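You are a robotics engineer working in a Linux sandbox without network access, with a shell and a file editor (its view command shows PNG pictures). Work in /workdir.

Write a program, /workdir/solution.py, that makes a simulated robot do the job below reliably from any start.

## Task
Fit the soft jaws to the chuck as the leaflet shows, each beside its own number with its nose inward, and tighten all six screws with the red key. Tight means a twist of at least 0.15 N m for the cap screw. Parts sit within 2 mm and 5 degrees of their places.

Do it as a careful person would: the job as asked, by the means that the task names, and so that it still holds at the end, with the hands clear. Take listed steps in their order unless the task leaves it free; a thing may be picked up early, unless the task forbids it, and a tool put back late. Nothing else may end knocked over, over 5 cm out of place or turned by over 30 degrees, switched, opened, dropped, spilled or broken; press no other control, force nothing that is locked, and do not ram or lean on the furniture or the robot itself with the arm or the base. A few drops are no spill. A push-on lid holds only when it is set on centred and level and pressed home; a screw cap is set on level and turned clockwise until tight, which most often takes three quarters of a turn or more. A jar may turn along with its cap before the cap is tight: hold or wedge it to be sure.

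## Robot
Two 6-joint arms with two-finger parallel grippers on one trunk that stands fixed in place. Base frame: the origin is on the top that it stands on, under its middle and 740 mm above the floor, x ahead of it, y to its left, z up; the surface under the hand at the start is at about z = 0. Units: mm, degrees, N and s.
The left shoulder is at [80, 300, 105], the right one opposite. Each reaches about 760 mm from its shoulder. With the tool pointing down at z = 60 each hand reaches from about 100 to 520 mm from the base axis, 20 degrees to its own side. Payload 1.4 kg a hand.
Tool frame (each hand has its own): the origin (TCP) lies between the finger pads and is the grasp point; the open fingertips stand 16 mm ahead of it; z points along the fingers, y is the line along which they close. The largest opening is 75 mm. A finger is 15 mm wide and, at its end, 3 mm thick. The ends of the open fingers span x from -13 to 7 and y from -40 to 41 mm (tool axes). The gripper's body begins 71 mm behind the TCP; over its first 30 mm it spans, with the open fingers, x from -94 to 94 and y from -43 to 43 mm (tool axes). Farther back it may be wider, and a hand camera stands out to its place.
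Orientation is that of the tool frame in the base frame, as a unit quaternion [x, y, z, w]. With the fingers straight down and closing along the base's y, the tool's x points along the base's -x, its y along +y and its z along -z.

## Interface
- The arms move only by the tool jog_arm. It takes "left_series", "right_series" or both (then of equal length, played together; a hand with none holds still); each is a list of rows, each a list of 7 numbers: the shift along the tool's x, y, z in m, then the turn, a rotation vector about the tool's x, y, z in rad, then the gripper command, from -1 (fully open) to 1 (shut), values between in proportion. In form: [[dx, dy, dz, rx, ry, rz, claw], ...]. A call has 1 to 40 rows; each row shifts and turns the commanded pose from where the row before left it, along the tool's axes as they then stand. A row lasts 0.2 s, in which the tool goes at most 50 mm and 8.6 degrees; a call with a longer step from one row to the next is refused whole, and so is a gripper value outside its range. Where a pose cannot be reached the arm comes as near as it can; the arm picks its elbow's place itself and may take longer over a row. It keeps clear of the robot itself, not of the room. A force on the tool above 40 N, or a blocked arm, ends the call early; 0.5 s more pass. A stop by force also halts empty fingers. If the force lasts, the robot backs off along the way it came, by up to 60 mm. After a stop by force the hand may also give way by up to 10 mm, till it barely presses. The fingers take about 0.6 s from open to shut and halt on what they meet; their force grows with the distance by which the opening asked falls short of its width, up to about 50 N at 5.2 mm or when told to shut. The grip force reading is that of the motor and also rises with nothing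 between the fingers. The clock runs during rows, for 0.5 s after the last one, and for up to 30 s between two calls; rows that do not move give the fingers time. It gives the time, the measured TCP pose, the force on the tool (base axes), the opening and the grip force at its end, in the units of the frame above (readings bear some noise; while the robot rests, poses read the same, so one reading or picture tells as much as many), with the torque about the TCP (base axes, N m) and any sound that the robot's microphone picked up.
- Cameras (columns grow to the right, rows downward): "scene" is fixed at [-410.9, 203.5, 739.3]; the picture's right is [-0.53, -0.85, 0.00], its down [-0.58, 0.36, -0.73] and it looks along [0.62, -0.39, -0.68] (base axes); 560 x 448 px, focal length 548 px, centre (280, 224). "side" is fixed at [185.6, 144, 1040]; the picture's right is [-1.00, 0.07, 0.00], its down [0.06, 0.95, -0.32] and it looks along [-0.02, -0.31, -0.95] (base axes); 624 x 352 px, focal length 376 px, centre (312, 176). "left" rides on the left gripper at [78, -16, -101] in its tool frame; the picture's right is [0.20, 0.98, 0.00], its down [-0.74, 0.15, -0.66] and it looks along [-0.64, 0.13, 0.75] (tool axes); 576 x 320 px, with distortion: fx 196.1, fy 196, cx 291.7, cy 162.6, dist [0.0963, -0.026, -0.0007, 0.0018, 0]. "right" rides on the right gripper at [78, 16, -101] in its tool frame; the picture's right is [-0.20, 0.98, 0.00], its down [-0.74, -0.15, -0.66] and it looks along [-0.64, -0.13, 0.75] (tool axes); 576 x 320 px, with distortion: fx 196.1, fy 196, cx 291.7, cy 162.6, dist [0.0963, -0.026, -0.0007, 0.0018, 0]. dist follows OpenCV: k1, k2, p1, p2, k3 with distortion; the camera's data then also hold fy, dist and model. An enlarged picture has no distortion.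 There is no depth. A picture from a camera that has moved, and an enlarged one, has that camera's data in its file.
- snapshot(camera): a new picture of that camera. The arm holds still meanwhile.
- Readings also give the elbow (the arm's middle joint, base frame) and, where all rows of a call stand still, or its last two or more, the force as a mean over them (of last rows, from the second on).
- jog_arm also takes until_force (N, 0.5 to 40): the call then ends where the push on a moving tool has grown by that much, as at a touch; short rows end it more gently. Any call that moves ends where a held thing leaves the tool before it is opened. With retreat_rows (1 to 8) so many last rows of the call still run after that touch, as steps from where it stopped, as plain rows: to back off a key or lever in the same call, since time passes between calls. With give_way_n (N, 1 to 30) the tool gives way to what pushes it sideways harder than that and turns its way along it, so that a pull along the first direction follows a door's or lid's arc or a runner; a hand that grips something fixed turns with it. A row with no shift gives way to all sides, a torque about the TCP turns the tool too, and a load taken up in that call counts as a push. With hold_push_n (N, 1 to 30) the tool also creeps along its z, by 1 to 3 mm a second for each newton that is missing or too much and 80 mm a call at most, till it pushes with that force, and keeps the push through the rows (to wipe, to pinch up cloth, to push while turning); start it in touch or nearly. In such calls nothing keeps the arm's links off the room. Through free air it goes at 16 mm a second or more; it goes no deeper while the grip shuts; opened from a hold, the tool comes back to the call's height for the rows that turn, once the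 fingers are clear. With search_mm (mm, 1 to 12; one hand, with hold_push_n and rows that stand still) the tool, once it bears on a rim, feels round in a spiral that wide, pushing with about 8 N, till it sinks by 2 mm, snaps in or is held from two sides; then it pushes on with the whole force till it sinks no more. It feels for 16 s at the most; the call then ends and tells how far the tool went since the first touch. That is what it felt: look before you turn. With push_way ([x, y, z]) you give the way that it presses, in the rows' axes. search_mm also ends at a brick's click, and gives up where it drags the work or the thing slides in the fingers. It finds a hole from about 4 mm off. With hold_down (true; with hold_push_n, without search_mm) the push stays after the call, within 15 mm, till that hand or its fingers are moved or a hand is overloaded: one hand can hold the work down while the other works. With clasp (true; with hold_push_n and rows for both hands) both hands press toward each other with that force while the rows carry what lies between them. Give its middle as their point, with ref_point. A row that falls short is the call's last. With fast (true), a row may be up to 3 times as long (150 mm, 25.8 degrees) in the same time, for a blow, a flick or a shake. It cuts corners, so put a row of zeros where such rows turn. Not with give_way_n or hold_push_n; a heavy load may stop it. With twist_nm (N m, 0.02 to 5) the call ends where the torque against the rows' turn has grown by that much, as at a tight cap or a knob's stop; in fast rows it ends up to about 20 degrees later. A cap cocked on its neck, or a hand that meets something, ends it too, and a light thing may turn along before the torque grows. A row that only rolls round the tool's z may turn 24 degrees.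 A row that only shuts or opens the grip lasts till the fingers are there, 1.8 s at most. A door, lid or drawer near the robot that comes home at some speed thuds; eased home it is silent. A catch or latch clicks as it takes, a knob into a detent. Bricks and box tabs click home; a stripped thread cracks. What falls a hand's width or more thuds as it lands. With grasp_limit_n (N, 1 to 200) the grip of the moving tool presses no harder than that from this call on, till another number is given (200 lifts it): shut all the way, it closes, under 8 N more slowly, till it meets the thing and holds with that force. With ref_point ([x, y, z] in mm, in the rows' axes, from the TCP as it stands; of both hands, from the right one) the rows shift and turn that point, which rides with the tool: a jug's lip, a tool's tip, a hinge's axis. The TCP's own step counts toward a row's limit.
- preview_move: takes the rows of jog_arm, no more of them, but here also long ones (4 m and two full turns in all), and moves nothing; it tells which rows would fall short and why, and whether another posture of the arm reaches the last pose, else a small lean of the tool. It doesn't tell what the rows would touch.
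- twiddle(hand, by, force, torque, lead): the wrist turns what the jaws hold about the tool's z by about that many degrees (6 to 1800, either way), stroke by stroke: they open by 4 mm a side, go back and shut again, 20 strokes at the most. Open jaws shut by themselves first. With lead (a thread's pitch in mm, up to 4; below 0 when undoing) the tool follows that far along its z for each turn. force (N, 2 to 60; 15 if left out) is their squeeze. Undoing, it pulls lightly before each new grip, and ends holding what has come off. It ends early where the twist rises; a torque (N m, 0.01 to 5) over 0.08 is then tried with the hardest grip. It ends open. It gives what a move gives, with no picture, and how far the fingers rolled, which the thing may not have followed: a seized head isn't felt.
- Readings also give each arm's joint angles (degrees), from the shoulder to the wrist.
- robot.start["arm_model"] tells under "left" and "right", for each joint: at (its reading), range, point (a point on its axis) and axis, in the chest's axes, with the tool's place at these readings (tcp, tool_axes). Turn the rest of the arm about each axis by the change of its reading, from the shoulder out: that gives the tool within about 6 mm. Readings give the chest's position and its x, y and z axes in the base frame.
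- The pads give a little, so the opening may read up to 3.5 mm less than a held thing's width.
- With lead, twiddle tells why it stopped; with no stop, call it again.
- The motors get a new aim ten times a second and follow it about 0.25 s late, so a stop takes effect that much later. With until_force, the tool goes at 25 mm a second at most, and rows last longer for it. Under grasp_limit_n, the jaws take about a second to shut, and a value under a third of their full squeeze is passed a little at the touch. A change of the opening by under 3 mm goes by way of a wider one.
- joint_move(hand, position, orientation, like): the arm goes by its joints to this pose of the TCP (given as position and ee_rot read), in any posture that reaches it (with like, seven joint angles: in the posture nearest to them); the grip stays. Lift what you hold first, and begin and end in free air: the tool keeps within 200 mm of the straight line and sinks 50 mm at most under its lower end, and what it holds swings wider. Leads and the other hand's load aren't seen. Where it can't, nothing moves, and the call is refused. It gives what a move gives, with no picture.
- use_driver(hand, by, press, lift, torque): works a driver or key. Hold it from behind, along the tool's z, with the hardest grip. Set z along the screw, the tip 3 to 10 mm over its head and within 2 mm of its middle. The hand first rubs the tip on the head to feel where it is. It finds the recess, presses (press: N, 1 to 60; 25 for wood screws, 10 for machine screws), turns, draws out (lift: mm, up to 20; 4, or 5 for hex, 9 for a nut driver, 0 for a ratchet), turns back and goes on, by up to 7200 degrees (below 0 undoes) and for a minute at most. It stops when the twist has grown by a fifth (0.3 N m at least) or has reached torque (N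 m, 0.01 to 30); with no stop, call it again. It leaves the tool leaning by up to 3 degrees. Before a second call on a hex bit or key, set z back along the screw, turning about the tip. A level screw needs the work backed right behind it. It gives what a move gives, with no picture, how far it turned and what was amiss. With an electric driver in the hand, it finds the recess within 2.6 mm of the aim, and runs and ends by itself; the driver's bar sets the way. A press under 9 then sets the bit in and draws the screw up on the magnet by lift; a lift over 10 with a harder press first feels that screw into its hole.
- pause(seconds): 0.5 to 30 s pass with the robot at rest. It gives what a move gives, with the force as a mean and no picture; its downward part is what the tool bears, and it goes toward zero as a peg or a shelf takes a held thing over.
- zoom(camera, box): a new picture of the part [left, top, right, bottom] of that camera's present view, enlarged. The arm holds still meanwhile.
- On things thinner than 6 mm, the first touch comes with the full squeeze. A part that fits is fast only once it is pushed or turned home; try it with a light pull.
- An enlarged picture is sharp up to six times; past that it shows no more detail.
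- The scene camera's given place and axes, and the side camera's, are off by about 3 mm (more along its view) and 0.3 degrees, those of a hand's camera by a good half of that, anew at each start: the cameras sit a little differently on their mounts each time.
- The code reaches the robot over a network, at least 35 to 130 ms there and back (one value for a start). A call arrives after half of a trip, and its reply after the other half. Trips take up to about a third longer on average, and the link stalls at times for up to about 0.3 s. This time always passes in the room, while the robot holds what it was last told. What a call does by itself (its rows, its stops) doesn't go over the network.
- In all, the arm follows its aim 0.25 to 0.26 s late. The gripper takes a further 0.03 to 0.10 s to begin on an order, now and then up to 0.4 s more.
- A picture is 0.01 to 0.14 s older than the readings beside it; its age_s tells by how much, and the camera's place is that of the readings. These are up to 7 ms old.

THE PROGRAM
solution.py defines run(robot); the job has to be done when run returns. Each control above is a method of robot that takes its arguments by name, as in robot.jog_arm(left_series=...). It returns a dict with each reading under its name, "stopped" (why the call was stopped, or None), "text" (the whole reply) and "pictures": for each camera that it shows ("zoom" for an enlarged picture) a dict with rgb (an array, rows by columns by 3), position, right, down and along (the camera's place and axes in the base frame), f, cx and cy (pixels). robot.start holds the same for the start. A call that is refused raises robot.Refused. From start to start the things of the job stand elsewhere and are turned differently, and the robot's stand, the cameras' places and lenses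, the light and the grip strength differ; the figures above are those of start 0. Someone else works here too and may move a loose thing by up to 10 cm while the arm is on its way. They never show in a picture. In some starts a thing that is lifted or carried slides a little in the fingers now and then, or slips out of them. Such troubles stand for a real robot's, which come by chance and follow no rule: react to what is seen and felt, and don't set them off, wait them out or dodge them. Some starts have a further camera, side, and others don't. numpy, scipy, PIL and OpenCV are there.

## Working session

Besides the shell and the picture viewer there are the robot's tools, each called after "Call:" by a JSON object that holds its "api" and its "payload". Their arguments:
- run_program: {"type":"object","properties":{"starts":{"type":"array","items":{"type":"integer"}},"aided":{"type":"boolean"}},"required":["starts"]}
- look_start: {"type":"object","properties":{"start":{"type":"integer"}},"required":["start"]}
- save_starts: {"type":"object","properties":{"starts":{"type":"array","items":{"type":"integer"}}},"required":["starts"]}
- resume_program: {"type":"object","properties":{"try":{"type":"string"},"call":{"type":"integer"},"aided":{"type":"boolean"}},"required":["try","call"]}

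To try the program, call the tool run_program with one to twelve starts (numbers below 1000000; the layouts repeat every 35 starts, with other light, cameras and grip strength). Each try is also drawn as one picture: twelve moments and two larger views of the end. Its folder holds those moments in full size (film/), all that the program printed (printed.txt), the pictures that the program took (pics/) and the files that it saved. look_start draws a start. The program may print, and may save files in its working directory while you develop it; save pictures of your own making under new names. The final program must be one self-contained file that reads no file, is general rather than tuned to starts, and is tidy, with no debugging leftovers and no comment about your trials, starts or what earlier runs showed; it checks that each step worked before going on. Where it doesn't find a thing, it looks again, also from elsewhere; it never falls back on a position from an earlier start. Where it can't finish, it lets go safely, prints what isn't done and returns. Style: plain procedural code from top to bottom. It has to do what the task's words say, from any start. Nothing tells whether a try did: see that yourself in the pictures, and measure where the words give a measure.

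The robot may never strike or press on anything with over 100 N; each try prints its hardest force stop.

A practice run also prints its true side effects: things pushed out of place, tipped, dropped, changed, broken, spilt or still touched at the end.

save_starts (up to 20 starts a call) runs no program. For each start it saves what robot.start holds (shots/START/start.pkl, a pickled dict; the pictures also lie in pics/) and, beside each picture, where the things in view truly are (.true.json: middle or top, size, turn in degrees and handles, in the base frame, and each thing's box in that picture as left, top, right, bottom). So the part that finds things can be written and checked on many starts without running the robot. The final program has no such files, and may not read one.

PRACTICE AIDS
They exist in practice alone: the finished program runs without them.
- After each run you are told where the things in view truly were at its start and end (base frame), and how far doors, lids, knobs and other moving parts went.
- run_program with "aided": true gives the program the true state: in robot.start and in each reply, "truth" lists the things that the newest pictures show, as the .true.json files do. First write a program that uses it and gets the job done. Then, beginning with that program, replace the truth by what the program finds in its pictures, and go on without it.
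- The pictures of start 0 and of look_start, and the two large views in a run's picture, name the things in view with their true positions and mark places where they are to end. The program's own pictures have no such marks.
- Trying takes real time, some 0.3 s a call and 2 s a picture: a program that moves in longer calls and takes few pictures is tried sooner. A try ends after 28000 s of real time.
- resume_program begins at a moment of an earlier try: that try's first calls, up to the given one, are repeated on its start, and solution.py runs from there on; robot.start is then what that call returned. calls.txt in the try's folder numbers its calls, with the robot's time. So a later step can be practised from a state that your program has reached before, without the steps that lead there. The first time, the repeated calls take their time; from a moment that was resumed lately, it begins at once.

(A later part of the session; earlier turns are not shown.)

```bash
cd /workdir; ls; ls tmp | head -80; cat tmp/x21.py; cat tmp/build.py
```

```text
dev
pics
runs
shots
solution.py
start0
tmp
a.jpg
b.jpg
build.py
c1.py
c2.py
cal.py
cal2.py
cal3.py
cal5.pkl
cal5b.pkl
ck.py
clean.py
dbg.txt
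dev_029
dev_034
dev_035
dev_041
dev_042
dev_050
dev_055
dev_059
dev_065
dev_066
e1.py
e10.py
e11.py
e12.py
e13.py
e14.py
e15.py
e2.py
e3.py
e4.py
e5.py
e6.py
e7.py
e8.py
e9.py
ed.py
f1.py
f2.py
f3.py
f4.py
f5.py
fake.py
fr.py
g1.py
g2.py
g3.py
g4.py
g5.py
g6.py
g7.py
g8.py
g9.py
grip.py
h1.py
h2.py
h3.py
h4.py
h5.py
h6.py
h7.py
jawpics.pkl
jawres.pkl
jm.py
k1.py
k10.py
k11.py
k12.py
k2.py
k3.py
k4.py
k5.py
k6.py
k7.py
k8.py
k9.py
kh.py
lg.py
def dropper(A,job):
    job.chuck.strewn=False
    space=globals(); _put=put_screw; offs=[(0,22,10),(6,-12,18),(0,9,18),(-15,30,25)]; last=[None]
    def put_(arm,chuck,hole):
        if offs and last[0] is not hole:
            last[0]=hole; o=offs.pop(0)
            yaw=plan_put(arm,hole,inverse(arm.grip))[1]
            travel(arm,flat(*apply(hole.jaw.pose,np.array([hole.x,0,30])+o),yaw)@inverse(arm.grip))
            s=arm.held; let_go(arm,30); dbg('TEST DROP',o,s.pose[:3,3]); play(arm,[arm.aim]*5)
            record('wide',wide_view(arm),None,None)
            lose(arm,s,'was dropped for the test')
        return _put(arm,chuck,hole)
    space['put_screw']=put_
def all_in(A,job): return job.holes and all(h.screw for h in job.holes)
"""build.py clean | build.py dbg "<drive arguments>" [extra code file]"""
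import re,sys,ast
def merged():
    parts=[]
    for k in range(1,11):
        s=open('/workdir/dev/m%d.py'%k).read()
        parts.append(re.sub(r'^from m\d+ import \*\n+','',s).strip('\n'))
    return '\n\n\n'.join(parts)+'\n'
s=merged()
if sys.argv[1]=='clean':
    s=''.join(l for l in s.splitlines(True) if '# DBG' not in l and not l.strip().startswith('dbg('))
    s=open('/workdir/dev/head.txt').read()+s
    out=sys.argv[2] if len(sys.argv)>2 else '/workdir/solution.py'
else:
    s+='\n\n'+open('/workdir/dev/rec.py').read().replace('from m10 import *\n','')
    if len(sys.argv)>3: s+='\n'+open(sys.argv[3]).read()
    s+='\ndef run(robot): drive(robot,%s)\n'%sys.argv[2]
    out='/workdir/solution.py'
ast.parse(s); open(out,'w').write(s); print(out,len(s.splitlines()),'lines')
```

```bash
cd /workdir/tmp; python build.py dbg "resume='066_start111/s6',prep=dropper,until=all_in,most_bad=14" x21.py; cat ../dev/rec.py; cat ../dev/m9.py ../dev/m10.py
```

```text
/workdir/solution.py 2412 lines
"""Development helpers: call counting, checkpoints."""
import pickle, time, copy, types, sys, traceback
from m10 import *
np.set_printoptions(precision=2,suppress=True,linewidth=200)
NOW=[0]; LOG=[]
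class Counted:
    def __init__(s,robot,n=0): s.r=robot; s.n=n; s.start=robot.start; s.Refused=robot.Refused
    def __getattr__(s,name):
        f=getattr(s.r,name)
        def g(**k):
            out=f(**k); s.n+=1; s.last=out; NOW[0]=s.n
            open('trace.txt','a').write('#%d %s %s\n%s\n'%(s.n,name,{a:(len(v) if a.endswith('series') else v) for a,v in k.items()},out['text'] if name!='zoom' else ''))
            if out.get('sound') or 'sound' in out['text'] or 'heard' in out['text']: dbg('  [call %d] SOUND'%s.n,[l for l in out['text'].split('\n') if 'sound' in l or 'heard' in l])
            return out
        return g
class Pk(pickle.Pickler):
    def persistent_id(s,o): return o.__name__ if isinstance(o,types.FunctionType) and o.__name__.endswith('_outline') else None
class Un(pickle.Unpickler):
    def persistent_load(s,n): return globals()[n]
    def find_class(s,m,n): return globals()[n] if n.endswith('_outline') else super().find_class(m,n)
def save(name,robot,arms,**state):
    for a in arms: a.robot=None; a.reading={k:v for k,v in a.reading.items() if k!='pictures'}
    with open(name+'.pkl','wb') as f: Pk(f).dump((robot.n,arms,state))
    for a in arms: a.robot=robot
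def load(path,robot):
    n,arms,state=Un(open(path,'rb')).load(); r=Counted(robot,n)
    for a in arms: a.robot=r
    return r,arms,state
def pack(pic):
    p=copy.copy(pic); p.blurs={}; p.rgb=cv2.imencode(".jpg",(pic.rgb if pic.rgb.dtype=="u1" else np.clip(np.exp(pic.rgb/40)-24.5,0,255).astype("u1"))[...,::-1],[1,96,cv2.IMWRITE_JPEG_SAMPLING_FACTOR,cv2.IMWRITE_JPEG_SAMPLING_FACTOR_444])[1]; p.hidden=cv2.imencode('.png',pic.hidden)[1]; return p
def record(tag,pic,thing,pose,**more): LOG.append(dict(tag=tag,pic=pack(pic),outline=thing.outline if thing else None,pose=pose,call=NOW[0],**more))
def dump():
    with open('log.pkl','ab') as f:
        for e in LOG: Pk(f).dump(e)
    LOG.clear()
def hook():
    space=globals(); _locate,_wide=locate,wide_view
    def locate_(picture,thing,poses,*a,**k):
        f=_locate(picture,thing,poses,*a,**k); record(thing.kind,picture,thing,f.pose.copy(),prior=poses[0].copy(),share=f.share); return f
    def wide_(arm):
        p=_wide(arm); record('wide',p,None,None); return p
    space['locate'],space['wide_view']=locate_,wide_
def drive(robot,resume=None,steps=90,until=None,prep=None,most_bad=99):
    hook(); t0=time.time(); c0=time.process_time()
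    if resume: robot,(A,L),S=load('/workdir/runs/'+resume+'.pkl',robot); job=S['job']; n0=int(resume.split('/s')[-1])+1
    else: robot=Counted(robot); A,job=begin(robot); n0=0
    if prep: prep(A,job)
    bad=0
    try:
        for n in range(n0,n0+steps):
            going=attempt(A,job); bad+=job.failures>0
            save('s%d'%n,robot,[A,A.other],job=job); dump()
            dbg('== step %d call %d at %.0f s cpu %.0f sim %.0f'%(n,robot.n,time.time()-t0,time.process_time()-c0,A.reading['time']))
            if not going: finish(A,job); break
            if bad>most_bad or until and until(A,job): break
        report(A,job)
    except Exception: traceback.print_exc(file=sys.stdout)
    finally: dump()
    return A,job
from m8 import *

# ---------------------------------------------------------------- the screws

COUNTERBORE = 6.8


def screw_hold(angle, askew=0, shank=False):
    """The tool's pose in a screw's frame when the fingertips hold its head or shank, at this angle to its axis."""
    R = facing(0, angle) @ spin(2, askew * DEG)
    return frame([0, 0, 9 if shank else 31.5] - R @ [0, 0, 12.5 if shank else 11], R)


def plan_put(arm, hole, hold):
    """The best yaw at which to bring a screw so held into this hole: (merit, yaw)."""
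    turns = np.arange(-150, 151, 10)
    yaws = bearing_of(arm, mouth_of(hole)) + turns
    poses = frame(mouth_of(hole), spin(2, yaws * DEG)) @ hold
    across = np.abs(np.sin((yaws - yaw_of(hole.jaw.pose)) * DEG))
    merits = merit(*rate_stack(arm, poses, (18, -20), 20, [hole.jaw]), (12, 8)) - np.abs(turns) / 600 - across / 5
    return merits.max(), yaws[np.argmax(merits)]


def plan_pick(arm, screw, hole):
    """The best way to take this screw, for that hole if one is given: (merit, its pose turned to the hand, hold, opening)."""
    poses, best = screw.pose @ frame(R=spin(2, np.arange(0, 360, 7.5) * DEG)), (-5., None, None, None)
    for_hole = grid((False,), (10, 20, 0, 30, 40, 50, 60, 70, -15, -30, -40, -50, -60), (0,))
    anyhow = grid((False, True), (-50, 45, 25, 5, -30, 90, 100, 75, 115, 60, 130, -90, -105, -75, -120), (0, 20, -20, 38, -38))
    for shank, angle, askew in zip(*(for_hole if hole else anyhow)):
        hold = screw_hold(angle, askew, shank)
        awkward = abs(angle - 10) / 100 if hole else abs(askew) / 70 + .7 * (abs(angle) > 50) + .3 * shank
        put = -9 if 2 - awkward < best[0] or shank and abs(abs(angle) - 95) > 30 else plan_put(arm, hole, hold)[0] if hole else 2
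        for gap in np.array([30, 22]) - 7 * shank if put - awkward > best[0] else ():
            tools = poses @ hold
            aside = np.abs(joints_for(arm, tools)[:, 5]) / DEG / 500 + 2 * np.abs(tools[:, 2, 1]) + (30 - gap) / 60
            merits = np.minimum(merit(*rate_stack(arm, tools, (0, 40), gap, [screw], -8), (10, 8)) - aside, put) - awkward
            if merits.max() > best[0]:
                best = merits.max(), poses[np.argmax(merits)], hold, gap
    return best


def inspect_screw(arm, screw, hover):
    """Look at a screw from a side from which most of it shows, and from the hover pose; make out anew how it rests."""
    point, pictures = middle_of(screw), []
    sides = frame(point, spin(2, np.array([50, -50, 35, -35, 20, -20]) * arm.dice.choice((-1, 1)) * DEG)) @ frame(15 * UP - point) @ hover
    spare, free = rate(arm, sides)
    others, q = viewpoints(arm, point, (15, 0, 75), range(-105, 106, 15), (0, 15, 30, 45), (-25, 0, 25), 10)
    sides = np.vstack([sides[(spare > 1) & (free > 10)], others[np.argsort(span(q, joints_for(arm, hover)) + arm.dice.uniform(0, 30, len(q)))]])
    axis = apply(screw.pose, np.linspace(screw.sunk + 5, SCREW - 3, 3)[:, None] * UP)[:, None]
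    lines = axis + np.linspace(.04, 1, 40)[:, None] * ((sides @ arm.mount)[:, None, None, :3, 3] - axis)
    shown = (distance(lines, [t for t in arm.things if t is not screw]).min(-1) > 2).sum(-1)
    dbg("   views", shown[:9], shown.max(initial=0))
    for T in list(sides[np.argsort(-shown, kind="stable")[:1]]) + [hover]:
        travel(arm, T)
        pictures.append(screw_view(arm, point, 30))
    seen = make_out_screw(arm, pictures, point, 16, [screw]) or make_out_screw(arm, pictures[:1], point, 16, [screw])
    if not seen or distance(middle_of(seen), [s for s in of_kind(arm, "screw") if s is not screw]) < 2:
        lose(arm, screw, "isn't where it was seen")
    vars(screw).update(vars(seen))


def take_screw(arm, screw, hole):
    for _ in range(3):
        merit_of_it, pose, hold, gap = plan_pick(arm, screw, hole)
        if pose is None:
            lose(arm, screw, "is out of reach")
        dbg("pick", round(merit_of_it, 2), pose[:3, 3], joints_for(arm, pose @ hold) / DEG, "angle", round(np.arcsin(hold[0, 2]) / DEG), gap)
        set_gap(arm, 44)
        inspect_screw(arm, screw, shifted(pose @ hold, 45 * UP))
        bend = np.cross(pose[:3, 2], screw.pose[:3, 2])
        if np.linalg.norm(bend) < 14 * DEG and pose[:3, 2] @ screw.pose[:3, 2] > 0:
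            pose = frame(screw.pose[:3, 3], turn(bend) @ pose[:3, :3])
            if merit(*rate_stack(arm, (pose @ hold)[None], (0, 20), gap - 4, [screw], -10))[0] > 0:
                break
    else:
        raise Trouble("a screw can't be gripped")
    T = pose @ hold
    set_gap(arm, gap)
    glide(arm, shifted(T, 16 * UP))
    settle(arm, shifted(T, 16 * UP), (0, 0, 11), 1.)
    glide(arm, T, 3)
    dbg("at grasp", between(T, true_pose(arm)) / D6)
    close_on(arm, screw, pose, (9.3, 14.5) if hole else (4, 16.5))
    arm.grip = inverse(frame(hold[:3, 3] + (inverse(pose) @ true_pose(arm) - hold)[:3, 3] * [1, 0, 1], hold[:3, :3]))
    glide(arm, shifted(T, 45 * UP))
    vars(screw).update(vars(make_screw(pose)))
    check_load(arm)


def peck_in(arm, floor, yaw):
    """Set the tip on the floor of the counterbore, each time where the hole is likeliest to be, till it goes in."""
    ray = unit(tip_of(arm) - (true_pose(arm) @ arm.mount)[:3, 3])
    errors = arm.dice.normal(0, .7, (1500, 3)) + arm.dice.normal(0, 1.3, (1500, 1)) * ray
    near = np.linalg.norm(errors[:300, None, :2] - errors[:, :2], axis=2) < 1
    belief, drift = np.ones(len(errors)), np.zeros(3)
    for k in range(9):
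        guess = floor - np.r_[errors[np.argmax(near @ belief), :2], belief @ errors[:, 2] / belief.sum()]
        spot = guess - drift
        steer(arm, straight(arm, spot[2] + 3.5, yaw))
        settle(arm, flat(*spot + 3.5 * UP, yaw) @ inverse(arm.grip), arm.grip[:3, 3], .6, 2)
        above = tip_of(arm)  # DBG
        steer(arm, [station(spot + z * UP, yaw, push) for z, push in ((2, 0), (.5, 1), (0, 4), (0, 7), (0, 7))])
        tip = tip_of(arm)
        dbg("   peck", k, *[spin(2, -yaw * DEG) @ (p - floor) for p in (guess, above, tip)])
        if goes_on_down(arm, spot[2], yaw):
            return True
        miss = tip + errors - floor
        belief *= (np.exp(-(miss[:, 2] / 1.2) ** 2 / (k + 1)) + .02) * np.where(np.hypot(miss[:, 0], miss[:, 1]) < 1, .2, 1)
        drift += .4 * np.clip(tip - guess, -1, 1) * [1, 1, 0]
    return False


def hole_is_empty(arm, hole):
    """Whether a picture from here shows the hole without a screw's head; None if it doesn't tell."""
    picture, on_jaw = sight(arm, hole.jaw, 7, of_kind(arm, "screw"))
    head = make_screw(on_jaw.pose @ frame((hole.x, 0, 31.3 + PROUD - SCREW)), SCREW - PROUD)
    found = locate(prepare(picture, arm.mount), head, [head.pose], 1, (.5, .5, 2, 1, 1, 1), False)
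    dbg("   in hole", round(on_jaw.share, 2), on_jaw.count, between(hole.jaw.pose, on_jaw.pose) / D6, round(found.share, 2), found.count, (inverse(on_jaw.pose) @ found.pose)[:3, 3], darkness(picture, head))
    if on_jaw.share > .7 and on_jaw.count > 35:
        return bool(found.share < .5 or darkness(picture, head) > .55)


def check_hole(arm, hole):
    """See that the screw is in its hole; where that is in doubt, look from elsewhere."""
    verdicts = []
    for _ in vantages(arm, mouth_of(hole)):
        verdicts.append(hole_is_empty(arm, hole))
        if False in verdicts:
            return
    if True in verdicts:
        screw, hole.screw = hole.screw, None
        lose(arm, screw, "isn't in its hole")


def put_screw(arm, chuck, hole):
    """Feel the held screw into its hole, let it drop home and see that it is there."""
    screw, jaw = arm.held, hole.jaw
    worth, yaw = plan_put(arm, hole, inverse(arm.grip))
    above = flat(*mouth_of(hole) + 18 * UP, yaw) @ inverse(arm.grip)
    travel(arm, above)
    check_load(arm)
    screw.pose = held_pose(arm)
    found = sight(arm, jaw, 6, of_kind(arm, "screw"))[1]
    dbg("jaw", round(worth, 2), round(found.share, 2), found.count, between(jaw.pose, found.pose) / D6, "yaw", round(wrap(yaw - yaw_of(jaw.pose))))
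    if found.share < .45:
        check_seat(arm, chuck, jaw)
        travel(arm, above)
    mouth = apply(found.pose, (hole.x, 0, 30)) if found.share > .6 and found.count > 40 else mouth_of(hole)
    steer(arm, [station(mouth + z * UP, yaw) for z in (13, 8, 4)])
    settle(arm, flat(*mouth + 4 * UP, yaw) @ inverse(arm.grip), arm.grip[:3, 3])
    if not peck_in(arm, mouth - COUNTERBORE * UP, yaw):
        steer(arm, straight(arm, mouth[2] + 18, yaw))
        raise Trouble("a screw doesn't find its hole")
    steer(arm, straight(arm, mouth[2] - 19, yaw))
    dbg("   release", spin(2, -yaw * DEG) @ (tip_of(arm) - mouth))
    let_go(arm, 21)
    vars(screw).update(vars(make_screw(frame(mouth_of(hole) + (PROUD - SCREW) * UP), SCREW - PROUD)))
    screw.placed, hole.screw = True, screw
    glide(arm, shifted(aimed_pose(arm), 20 * UP))
    set_gap(arm, 44)
    check_hole(arm, hole)


def lay_screw(arm):
    """Put the held screw down in the open: standing if it is held from above, else lying with its head toward the robot."""
    spots = np.r_[arm.base, 0] + polar(*grid(range(305, 441, 45), range(-25, 46, 7)))
    spots = spots[np.argsort(np.linalg.norm(spots - tip_of(arm), axis=1) / 12 - distance(spots, [t for t in arm.things if t is not arm.held]))][:10]
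    way = inverse(arm.grip)[:3, 2]
    turned, lying = spin(2, -np.arctan2(way[1], way[0])), way[2] > -.6
    rest = frame(6 * UP, spin(1, 86 * DEG) @ turned) @ frame(-17.5 * UP) if lying else frame(R=turned)
    k, yaw = grid(range(len(spots)), range(-180, 180, 15))
    tools = frame(spots[k.astype(int)], spin(2, (bearing_of(arm, spots.T)[k.astype(int)] + yaw) * DEG)) @ rest @ inverse(arm.grip)
    merits = merit(*rate_stack(arm, tools, (0, 40), 24, [], -8)) + lying * np.minimum(np.abs(yaw), 165) / 50 - k / 12
    dbg("lay screw", merits.max(), yaw[np.argmax(merits)], tools[np.argmax(merits)][:3, 3])
    if merits.max() < -4:
        raise Trouble("there is no place to put a screw down")
    T = tools[np.argmax(merits)]
    if not lying:
        return set_down(arm, T @ arm.grip)
    travel(arm, shifted(T, 40 * UP))
    glide(arm, shifted(T, 10 * UP))
    glide(arm, T, 2.5)
    let_go(arm, 24)
    glide(arm, shifted(T, 40 * UP))


def find_screws(arm, chuck):
    """Look for the missing screws where one was last seen, then all about."""
    chuck.strewn |= "screw" in arm.hints and arm.hints["screw"][2] > CHUCK_TOP
    if "screw" not in arm.hints or not survey(arm, arm.hints.pop("screw"), 200, spot_screws, 4):
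        survey(arm, np.mean([t.pose[:3, 3] for t in of_kind(arm, "chuck", "block")], 0), 430, spot_screws, 12)


def set_a_screw(arm, chuck, holes):
    """Bring one screw a step nearer to the first of these holes that it can be brought to."""
    if not arm.held:
        if len(of_kind(arm, "screw")) < 6:
            find_screws(arm, chuck)
        loose = [screw for screw in of_kind(arm, "screw") if not screw.placed]
        if not loose:
            raise Trouble("a screw isn't found")
        for purpose in holes + [None]:
            merits = [plan_pick(arm, screw, purpose)[0] + arm.dice.uniform(0, .2) for screw in loose]
            if max(merits) > -4:
                break
        take_screw(arm, loose[np.argmax(merits)], purpose)
        holes = [purpose] + holes if purpose else []
    arm.held.tries += 1
    for hole in holes if arm.held.tries < 4 else ():
        if plan_put(arm, hole, inverse(arm.grip))[0] > -5:
            return put_screw(arm, chuck, hole)
    lay_screw(arm)


def list_holes(arm, jaws):
    """The six holes, first those that take a screw from the fewest sides."""
    holes = [Bag(jaw=jaw, x=x, screw=None, turned=0., tight=False, tries=0) for jaw in jaws for x in (HOLE, -HOLE)]
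    return sorted(holes, key=lambda hole: sum(plan_put(arm, hole, screw_hold(angle))[0] for angle in (-60, -50, -40, 60)))
from m9 import *

# ---------------------------------------------------------------- the job


def tighten_a_screw(arm, job, hole):
    """If this screw has given trouble twice, see first that it is there."""
    hole.tries += 1
    if arm.held and (hole.tries % 3 == 0 or abs(creep_of(arm)[0]) > 19):
        put_key(arm)
    if hole.tries % 3 == 0:
        check_hole(arm, hole)
    if not arm.held:
        if not of_kind(arm, "key") and not survey(arm, arm.hints.get("key", job.chuck.pose[:3, 3]), 450, spot_key, 10):
            raise Trouble("the key isn't found")
        take_key(arm, of_kind(arm, "key")[0])
        if creep_of(arm)[2] < -8:
            put_key(arm)
            raise Trouble("the key slid in the fingers")
    tighten(arm, hole)


def look_round(arm, job):
    job.chuck = find_chuck(arm)
    park(arm.other)
    survey(arm, job.chuck.pose[:3, 3], 520, spot_tools, 12)
    find_screws(arm, job.chuck)
    find_jaws(arm, job.chuck)


def update_holes(arm, job, seated):
    """Forget the holes of a jaw that is off its seat. Once all jaws sit, look at them again and list their holes."""
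    kept = [hole for hole in job.holes if any(hole.jaw is jaw for jaw in seated)]
    arm.things[:] = [t for t in arm.things if t.kind != "screw" or not t.placed or any(t is hole.screw for hole in kept)]
    job.holes = kept
    if len(seated) == 3 and len(kept) < 6:
        fresh = [jaw for jaw in seated if not any(hole.jaw is jaw for hole in kept)]
        for jaw in fresh:
            check_seat(arm, job.chuck, jaw)
        job.holes += list_holes(arm, fresh)


def put_away(arm):
    {"key": put_key, "screw": lay_screw, "jaw": lambda _: set_down(arm, arm.held.stood)}[arm.held.kind](arm)


def next_step(arm, job):
    """Do what is due next. Returns False when nothing is left."""
    seated = [jaw for jaw in of_kind(arm, "jaw") if jaw.placed]
    update_holes(arm, job, seated)
    empty, slack = [h for h in job.holes if not h.screw], [h for h in job.holes if not h.tight]
    if not job.chuck:
        look_round(arm, job)
    elif len(seated) < 3 and arm.held and arm.held.kind != "jaw":
        put_away(arm)
    elif len(seated) < 3:
        fit_a_jaw(arm, job.chuck, job.failures)
    elif empty:
        set_a_screw(arm, job.chuck, empty[::-1] if job.failures % 4 > 1 else empty)
    elif slack:
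        tighten_a_screw(arm, job, min(slack, key=lambda hole: hole.tries))
    elif arm.held:
        put_key(arm)
    else:
        return False
    return True


def attempt(arm, job):
    """Take the next step; after a mishap, bring the hand up. Returns False when there is no going on."""
    arm.daring = arm.other.daring = min(job.failures, 4)
    try:
        going, job.failures = next_step(arm, job), 0
    except (Trouble, arm.robot.Refused) as trouble:
        print("Trying again:", trouble)
        dbg("TROUBLE", trouble)
        job.failures += 1
        going = job.failures < 12
        if not arm.held:
            withdraw(arm)
    return going


def begin(robot):
    right, left = make_arm(robot, "right"), make_arm(robot, "left")
    right.other, left.other = left, right
    right.things = left.things = [make_mast()]
    right.hints = left.hints = {}
    return right, Bag(chuck=None, holes=[], failures=0)


def finish(arm, job):
    """Put down what the hand still holds, and take the arm away."""
    for _ in range(3):
        try:
            if arm.held:
                put_away(arm)
            return park(arm) if job.chuck else None
        except (Trouble, arm.robot.Refused) as trouble:
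            print("Trying again:", trouble)


def report(arm, job):
    jaws = sum(jaw.placed for jaw in of_kind(arm, "jaw"))
    screws, tight = sum(bool(hole.screw) for hole in job.holes), sum(hole.tight for hole in job.holes)
    if tight == 6 and of_kind(arm, "key") and not arm.held:
        print("Done: three jaws are fitted, six screws are tight and the key is back in its holder.")
    elif tight == 6:
        print("Not done: the key isn't back in its holder.")
    else:
        print("Not done: %d jaws aren't fitted, %d screws aren't in and %d aren't tight." % (3 - jaws, 6 - screws, 6 - tight))


def run(robot):
    arm, job = begin(robot)
    for _ in range(90):
        if not attempt(arm, job):
            break
    finish(arm, job)
    report(arm, job)
```

Call:
{"api": "resume_program", "payload": {"try": "066_start111", "call": 214}}

```text
start 111: the program ran to its end; ended at 2723 s after 2473 calls; force stops 0; side effects: none; picture: runs/067_start111/film.png
truly, at the start (base frame, mm): soft jaw middle [250.0, 51.0, 15.0], turned -139.0 degrees; soft jaw middle [125.0, 11.0, 15.0], turned 70.0 degrees; soft jaw middle [297.0, 6.0, 15.0], turned 25.0 degrees; cap screw middle [417.0, -325.0, 24.0], turned 45.0 degrees; cap screw middle [449.0, -357.0, 24.0], turned 45.0 degrees; cap screw middle [365.0, -411.0, 18.0], turned -127.0 degrees; cap screw middle [448.0, -118.0, 18.0], turned 123.0 degrees; cap screw middle [555.0, -243.0, 18.0], turned 139.0 degrees; cap screw middle [587.0, -219.0, 18.0], turned 70.0 degrees; g clamp middle [198.0, 453.0, 13.0], turned -60.0 degrees; t-handle hex key middle [615.0, -403.0, 65.0], turned -45.0 degrees; chuck leaflet middle [466.0, 88.0, 133.0], turned -37.0 degrees
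truly, at the end (base frame, mm): soft jaw middle [347.0, -147.0, 77.0], turned 45.0 degrees; soft jaw middle [270.0, -168.0, 77.0], turned 165.0 degrees; soft jaw middle [327.0, -225.0, 77.0], turned -75.0 degrees; cap screw middle [380.0, -150.0, 74.0], turned 84.0 degrees; cap screw middle [270.0, -137.0, 74.0], turned -150.0 degrees; cap screw middle [363.0, -132.0, 81.0], turned -60.0 degrees; cap screw middle [344.0, -151.0, 81.0], turned 141.0 degrees; cap screw middle [332.0, -246.0, 81.0], turned 89.0 degrees; cap screw middle [326.0, -221.0, 81.0], turned 11.0 degrees; chuck leaflet middle [466.0, 88.0, 133.0], turned -37.0 degrees; g clamp middle [198.0, 453.0, 13.0], turned -60.0 degrees; duct tape middle [-120.0, 785.0, 24.0], turned -45.0 degrees; t-handle hex key middle [615.0, -403.0, 65.0], turned -45.0 degrees
Trying again: the screw was dropped for the test
Trying again: the screw was dropped for the test
Trying again: the screw was dropped for the test
Trying again: the screw isn't where it was seen
Trying again: the screw was dropped for the test
Trying again: the screw isn't where it was seen
Trying again: the screw isn't where it was seen
Trying again: the screw isn't where it was seen
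Trying again: the screw isn't where it was seen
Trying again: the screw isn't where it was seen
Trying again: a screw isn't found
Trying again: the screw isn't where it was seen
Trying again: the screw isn't where it was seen
Trying again: a screw isn't found
Trying again: a screw isn't found
Not done: 0 jaws aren't fitted, 3 screws aren't in and 6 aren't tight.
```

```bash
cd /workdir/runs/067_start111; grep -n "TEST DROP\|TROUBLE\|== step\|^pick" dbg.txt | cut -c1-170 | head -70
```

```text
1:pick 1.96 [ 411.36 -320.61    5.97] [-3.19 19.23 98.1  51.54  0.12 -5.54] angle 10 30.0
7:TEST DROP (0, 22, 10) [ 373.55 -146.    101.22]
8:TROUBLE the screw was dropped for the test
9:== step 7 call 232 at 38 s cpu 1 sim 324
20:pick 1.96 [ 359.6  -406.01    0.51] [-20.24  13.09 107.35  49.55   3.44  14.65] angle 10 30.0
32:== step 8 call 267 at 126 s cpu 6 sim 374
33:pick 1.8 [ 443.29 -352.11    5.8 ] [-7.37 26.87 87.31 54.83 -0.45 -9.69] angle 10 30.0
39:TEST DROP (6, -12, 18) [ 337.23 -234.99  110.82]
40:TROUBLE the screw was dropped for the test
41:== step 9 call 285 at 166 s cpu 7 sim 401
273:pick 1.71 [ 547.71 -237.3    -0.57] [ 7.78 40.48 68.26 49.16  3.58  4.81] angle 20 30.0
285:== step 10 call 463 at 574 s cpu 100 sim 604
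304:pick 1.61 [ 579.67 -213.41   -0.7 ] [10.57 39.69 72.2  36.75  6.1   6.66] angle 30 30.0
310:TEST DROP (0, 9, 18) [ 314.63 -218.44  111.12]
311:TROUBLE the screw was dropped for the test
312:== step 11 call 494 at 632 s cpu 110 sim 648
603:pick -0.81 [ 372.73 -151.94   59.2 ] [48.38 36.51 81.96 68.71 46.37 -3.49] angle 70 30.0
611:TROUBLE the screw isn't where it was seen
612:== step 12 call 668 at 996 s cpu 213 sim 824
934:pick 0.63 [ 232.33 -249.95    2.61] [ 15.53 -28.04 149.    47.71   8.33  37.61] angle -75 30.0
942:== step 13 call 873 at 1398 s cpu 326 sim 1032
1118:pick 1.27 [ 353.11 -431.7     5.45] [-33.11 -18.4  154.74  -0.97 -15.68 -18.92] angle -40 30.0
1125:TEST DROP (-15, 30, 25) [ 261.69 -133.    116.27]
1126:TROUBLE the screw was dropped for the test
1127:== step 14 call 1009 at 1672 s cpu 399 sim 1188
1385:pick 1.27 [ 370.34 -148.12   59.24] [26.58 27.79 80.29 64.77 -0.41 -7.02] angle 90 30.0
1392:TROUBLE the screw isn't where it was seen
1393:== step 15 call 1181 at 1966 s cpu 508 sim 1374
1649:pick 1.01 [ 372.05 -148.65   58.77] [ 28.3   24.87  84.21  61.5   -1.91 -19.63] angle 90 30.0
1657:TROUBLE the screw isn't where it was seen
1658:== step 16 call 1360 at 2227 s cpu 625 sim 1561
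1921:pick 1.14 [ 370.18 -150.06   59.46] [ 28.6   28.19  79.89  66.08  -0.8  -18.65] angle 90 30.0
1929:TROUBLE the screw isn't where it was seen
1930:== step 17 call 1536 at 2456 s cpu 708 sim 1717
2196:pick -0.02 [ 260.72 -132.83   59.28] [ 56.26  -1.57 123.81  54.77  20.89 -99.35] angle -75 22.0
2202:TROUBLE the screw isn't where it was seen
2203:== step 18 call 1706 at 2665 s cpu 786 sim 1870
2425:pick -0.65 [ 371.61 -150.93   59.27] [43.62 39.03 72.42 76.22 37.32  2.58] angle 70 30.0
2433:TROUBLE the screw isn't where it was seen
2434:== step 19 call 1854 at 2836 s cpu 853 sim 2000
2749:TROUBLE a screw isn't found
2750:== step 20 call 2041 at 3072 s cpu 943 sim 2158
2964:pick 1.29 [ 369.91 -147.89   59.13] [26.42 28.03 80.01 65.05  0.22 -4.51] angle 90 30.0
2971:TROUBLE the screw isn't where it was seen
2972:== step 21 call 2176 at 3246 s cpu 1002 sim 2280
3254:pick -0.24 [ 372.55 -151.19   59.15] [46.25 34.18 81.54 67.97 39.   -8.7 ] angle 70 30.0
3262:TROUBLE the screw isn't where it was seen
3263:== step 22 call 2367 at 3497 s cpu 1091 sim 2448
3591:TROUBLE a screw isn't found
3592:== step 23 call 2560 at 3796 s cpu 1184 sim 2606
3787:TROUBLE a screw isn't found
3788:== step 24 call 2687 at 3957 s cpu 1248 sim 2722
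```

View /workdir/runs/067_start111/film.png

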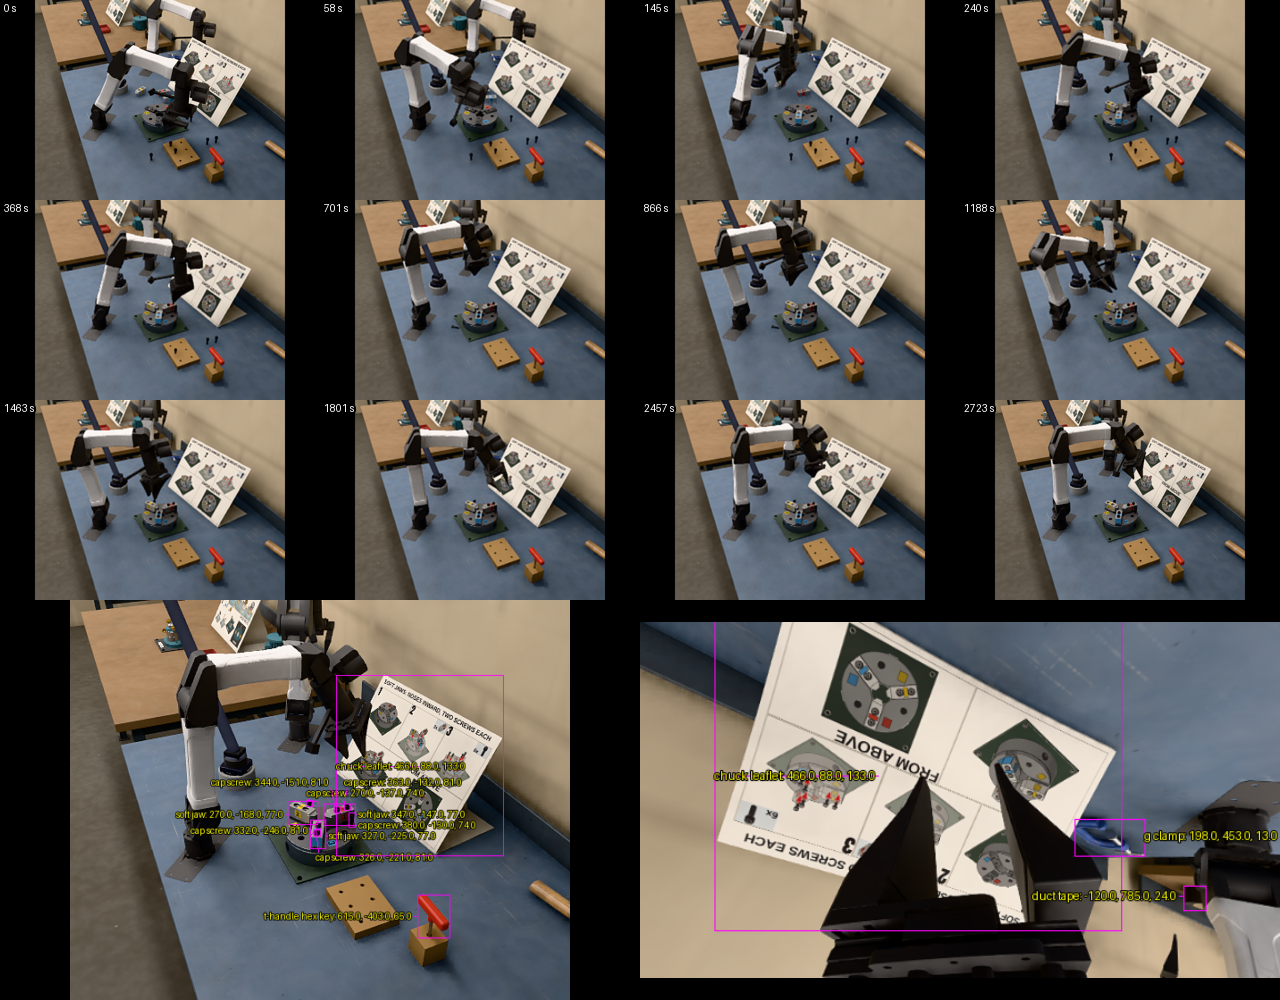

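```bash
cd /workdir/dev; grep -n "CHUCK_TOP" m*.py | head -20; sed -n '/^def rests/,/^def spot_tools/p' m5.py | head -150
```

```text
m3.py:6:CHUCK_TOP, SEAT, HOLE = 55.5, 6.5, 13.
m3.py:30:    rows, solids = [], [post(82.5, -CHUCK_TOP, 0), solid((0, 0, PLATE / 2 - CHUCK_TOP), (95, 95, PLATE / 2))]
m5.py:27:    spots = [at_height(picture, peaks(picture, HUES[k], 2.5, 14, 8), CHUCK_TOP) for k in range(3)]
m5.py:266:    spots = spots[np.linalg.norm(at_height(picture, spots, CHUCK_TOP) - label, axis=1) > 18]
m5.py:319:        ground = [CHUCK_TOP] if point[2] > CHUCK_TOP else [0.] * int(out > -12) + [PLATE] * int(out < 12)
m5.py:337:    picture = view(arm, box_about(point, half, -5, 5), 2, [jaw for jaw in of_kind(arm, "jaw") if jaw.placed and point[2] < CHUCK_TOP])
m5.py:338:    if point[2] < CHUCK_TOP:
m5.py:393:    low, high = (suspects(arm, picture, spots, z, 520, ("jaw", "key", "holder")) for z in (20, CHUCK_TOP + 5))
m8.py:14:    roll, yaw, tilt, x, back = grid((0, 90), (0, 180), range(0, 360, 10), (4, 14, 23), (7, 16) if pose[2, 3] > CHUCK_TOP else 7)
m8.py:176:    astray = [jaw for jaw in loose if middle_of(jaw)[2] > CHUCK_TOP]
m9.py:189:    chuck.strewn |= "screw" in arm.hints and arm.hints["screw"][2] > CHUCK_TOP
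def rests(arm, point):
    """The ways in which a screw can stand, lean or lie about this point."""
    screws, ground = [], [0.]
    for chuck in of_kind(arm, "chuck"):
        out = np.abs(apply(inverse(chuck.pose), point)[:2]).max() - 95
        ground = [CHUCK_TOP] if point[2] > CHUCK_TOP else [0.] * int(out > -12) + [PLATE] * int(out < 12)
    for block in of_kind(arm, "block"):
        local = apply(inverse(block.pose), point)[:2]
        out = np.abs(local) - (70, 50)
        for hole in apply(block.pose, BLOCK_HOLES[np.linalg.norm(BLOCK_HOLES[:, :2] - local, axis=1) < 34]):
            screws.append(make_screw(frame([*(hole + .25 * (point - hole))[:2], PLATE]), BLOCK - PLATE))
        if abs(out.max()) < 28:
            ways = [yaw_of(block.pose) + (180 * (local[k] > 0), 270 - 180 * (local[k] < 0))[k] for k in (0, 1) if abs(out[k]) < 28]
            screws += [make_screw(flat(*point[:2], 16.5, way + more) @ frame(R=spin(1, 35 * DEG)) @ frame(-17.5 * UP)) for way in ways for more in (-20, 0, 20)]
        ground = ground * int(out.max() > -20) + [BLOCK] * int(out.max() < 5)
    for z in ground:
        screws += [make_screw(frame([*point[:2], z]))] * int(z < BLOCK)
        screws += [make_screw(flat(*point[:2], z + 5.4, yaw) @ frame(R=spin(1, 84 * DEG)) @ frame(-17.5 * UP)) for yaw in range(0, 360, 15)]
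    return screws


def screw_view(arm, point, half):
    """An enlarged picture of a screw's place, masked where the block, the chuck and its jaws stand in front."""
    picture = view(arm, box_about(point, half, -5, 5), 2, [jaw for jaw in of_kind(arm, "jaw") if jaw.placed and point[2] < CHUCK_TOP])
    if point[2] < CHUCK_TOP:
        cover(picture, apply(of_kind(arm, "chuck")[0].pose, polar(83.5, np.arange(0, 360, 10))))
    for block in of_kind(arm, "block"):
        cover(picture, apply(block.pose, np.c_[tuple(grid((-70, 70), (-50, 50), (BLOCK,)))]), 0, int(BLOCK) - 1)
    return picture


def darkness(picture, screw):
    """How bright the brighter parts of the screw's axis are, against what lies beside it."""
    rows, _, u, normal = lay_outline(picture, screw.pose, screw.outline)
    axis = apply(inverse(picture.pose) @ screw.pose, np.linspace(screw.sunk + 3, SCREW - 3, 12)[:, None] * UP)
    axis = pixels(picture, axis[in_sight(picture, axis)])
    if len(u) == 0 or len(axis) == 0:
        return 9.
    inside, beside = (sample(blurred(picture, 1.5), p[None])[0].mean(1) for p in (axis, u + 5 * normal))
    return np.percentile(inside, 80) / np.median(beside)


def make_out_screw(arm, pictures, point, reach, hunches=()):
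    """The screw, standing, leaning or lying, that best explains these pictures of the point, if any does.

    In the shade, a glint can make it lighter than the ground.
    """
    lifted = [Bag(**{**vars(p), "rgb": 40 * np.log(25 + p.rgb.astype("f4")), "blurs": {}}) for p in pictures]
    best, screws = (.55, None), rests(arm, point) + list(hunches)
    for upright, views, colour, least in ((True, pictures, DARK, .55), (False, lifted, DARK, .55), (True, pictures, ANY, .75), (False, pictures, ANY, .75)):
        guesses = []
        for screw in [make_screw(s.pose, s.sunk) for s in screws if (s.pose[2, 2] > .99) == upright and best[0] < (.85 if colour is DARK else .7)]:
            screw.outline = partial(screw.outline, colour=colour)
            scores, poses = zip(*[slide(p, [screw.pose], screw.outline, reach * p.f / np.linalg.norm(point - p.pose[:3, 3]), True) for p in views])
            screw.pose = poses[-1]
            axis = apply(screw.pose, np.outer((3, 17, 31), UP))
            if screw.sunk or distance(axis, of_kind(arm, "block")).min() > -3 and distance(axis, of_kind(arm, "chuck")).min() > -1.5:
                guesses.append((np.mean(scores) - .015 * np.linalg.norm((poses[0] - poses[-1])[:3, 3]), screw))
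        for score, screw in [guess for guess in sorted(guesses, key=lambda guess: -guess[0]) if guess[0] > (.5 if colour is DARK else .42)][:1 if upright else 2]:
            middle = middle_of(screw)
            poses = [flat(*middle, yaw) @ frame(-middle) @ screw.pose for yaw in ([0] if upright else range(-9, 10, 3))]
            found = locate(views[-1], screw, poses, 3, (1.5, 1.5, 1.5, 1, 1, 1) if upright else (1, 1, 1, 6, 4, 1))
            screw.pose = found.pose
            dbg("screw?", point, "score %.2f share %.2f n %d dark %.2f tilt %.0f sunk %d" % (score, found.share, found.count, darkness(pictures[-1], screw), np.arccos(min(1, screw.pose[2, 2])) / DEG, screw.sunk), middle_of(screw), "any" * (colour is ANY))
            if found.share > max(best[0], least) and found.count > 32 - 8 * len(pictures) and (found.share > .78 or darkness(pictures[-1], screw) < 2 * found.share - .85):
                best = found.share, screw
    return best[1]


def stands_apart(picture, point):
    """Whether the dark patch at this point has lighter ground on most sides."""
    scale, image = picture.f / np.linalg.norm(point - picture.pose[:3, 3]), blurred(picture, 1.)
    light = sample(image, (project(picture, point) + polar(np.r_[0, np.full(16, 24 * scale)], 22.5 * np.arange(17))[:, :2])[None])[0].mean(1)
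    return (light[1:] > 1.3 * light[0] + 3).sum() > 9


def spot_screws(arm, picture):
    """Enlarge each dark patch of about a screw's size; on the chuck's top, only once a screw has fallen."""
    spots, chuck = peaks(picture, DARK, 2.2, 12, 40), of_kind(arm, "chuck")[0]
    low, high = (suspects(arm, picture, spots, z, 520, ("jaw", "key", "holder")) for z in (20, CHUCK_TOP + 5))
    low = [p for p in low[~behind(picture, low, [Bag(pose=chuck.pose, solids=chuck.solids[:1])])] if stands_apart(picture, p)]
    bolts = apply(chuck.pose, polar(58, 78 + 120 * np.arange(3), 2))
    high = [p for p in high if chuck.strewn and 22 < np.linalg.norm(p - chuck.pose[:3, 3]) < 86 and np.linalg.norm(p - bolts, axis=1).min() > 7]
    for point in high + low:
        known = [Bag(pose=s.pose, solids=s.solids, berth=7) for s in of_kind(arm, "screw")]
        if len(known) < 6 and 90 < np.linalg.norm(point[:2] - arm.base) < 720 and not behind(picture, point[None], known)[0]:
            screw = make_out_screw(arm, [screw_view(arm, point, 27)], point, 14)
            if screw and distance(middle_of(screw), known) > 0:
                arm.things.append(screw)
    return len(of_kind(arm, "screw")) == 6


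def spot_tools(arm, picture):
```

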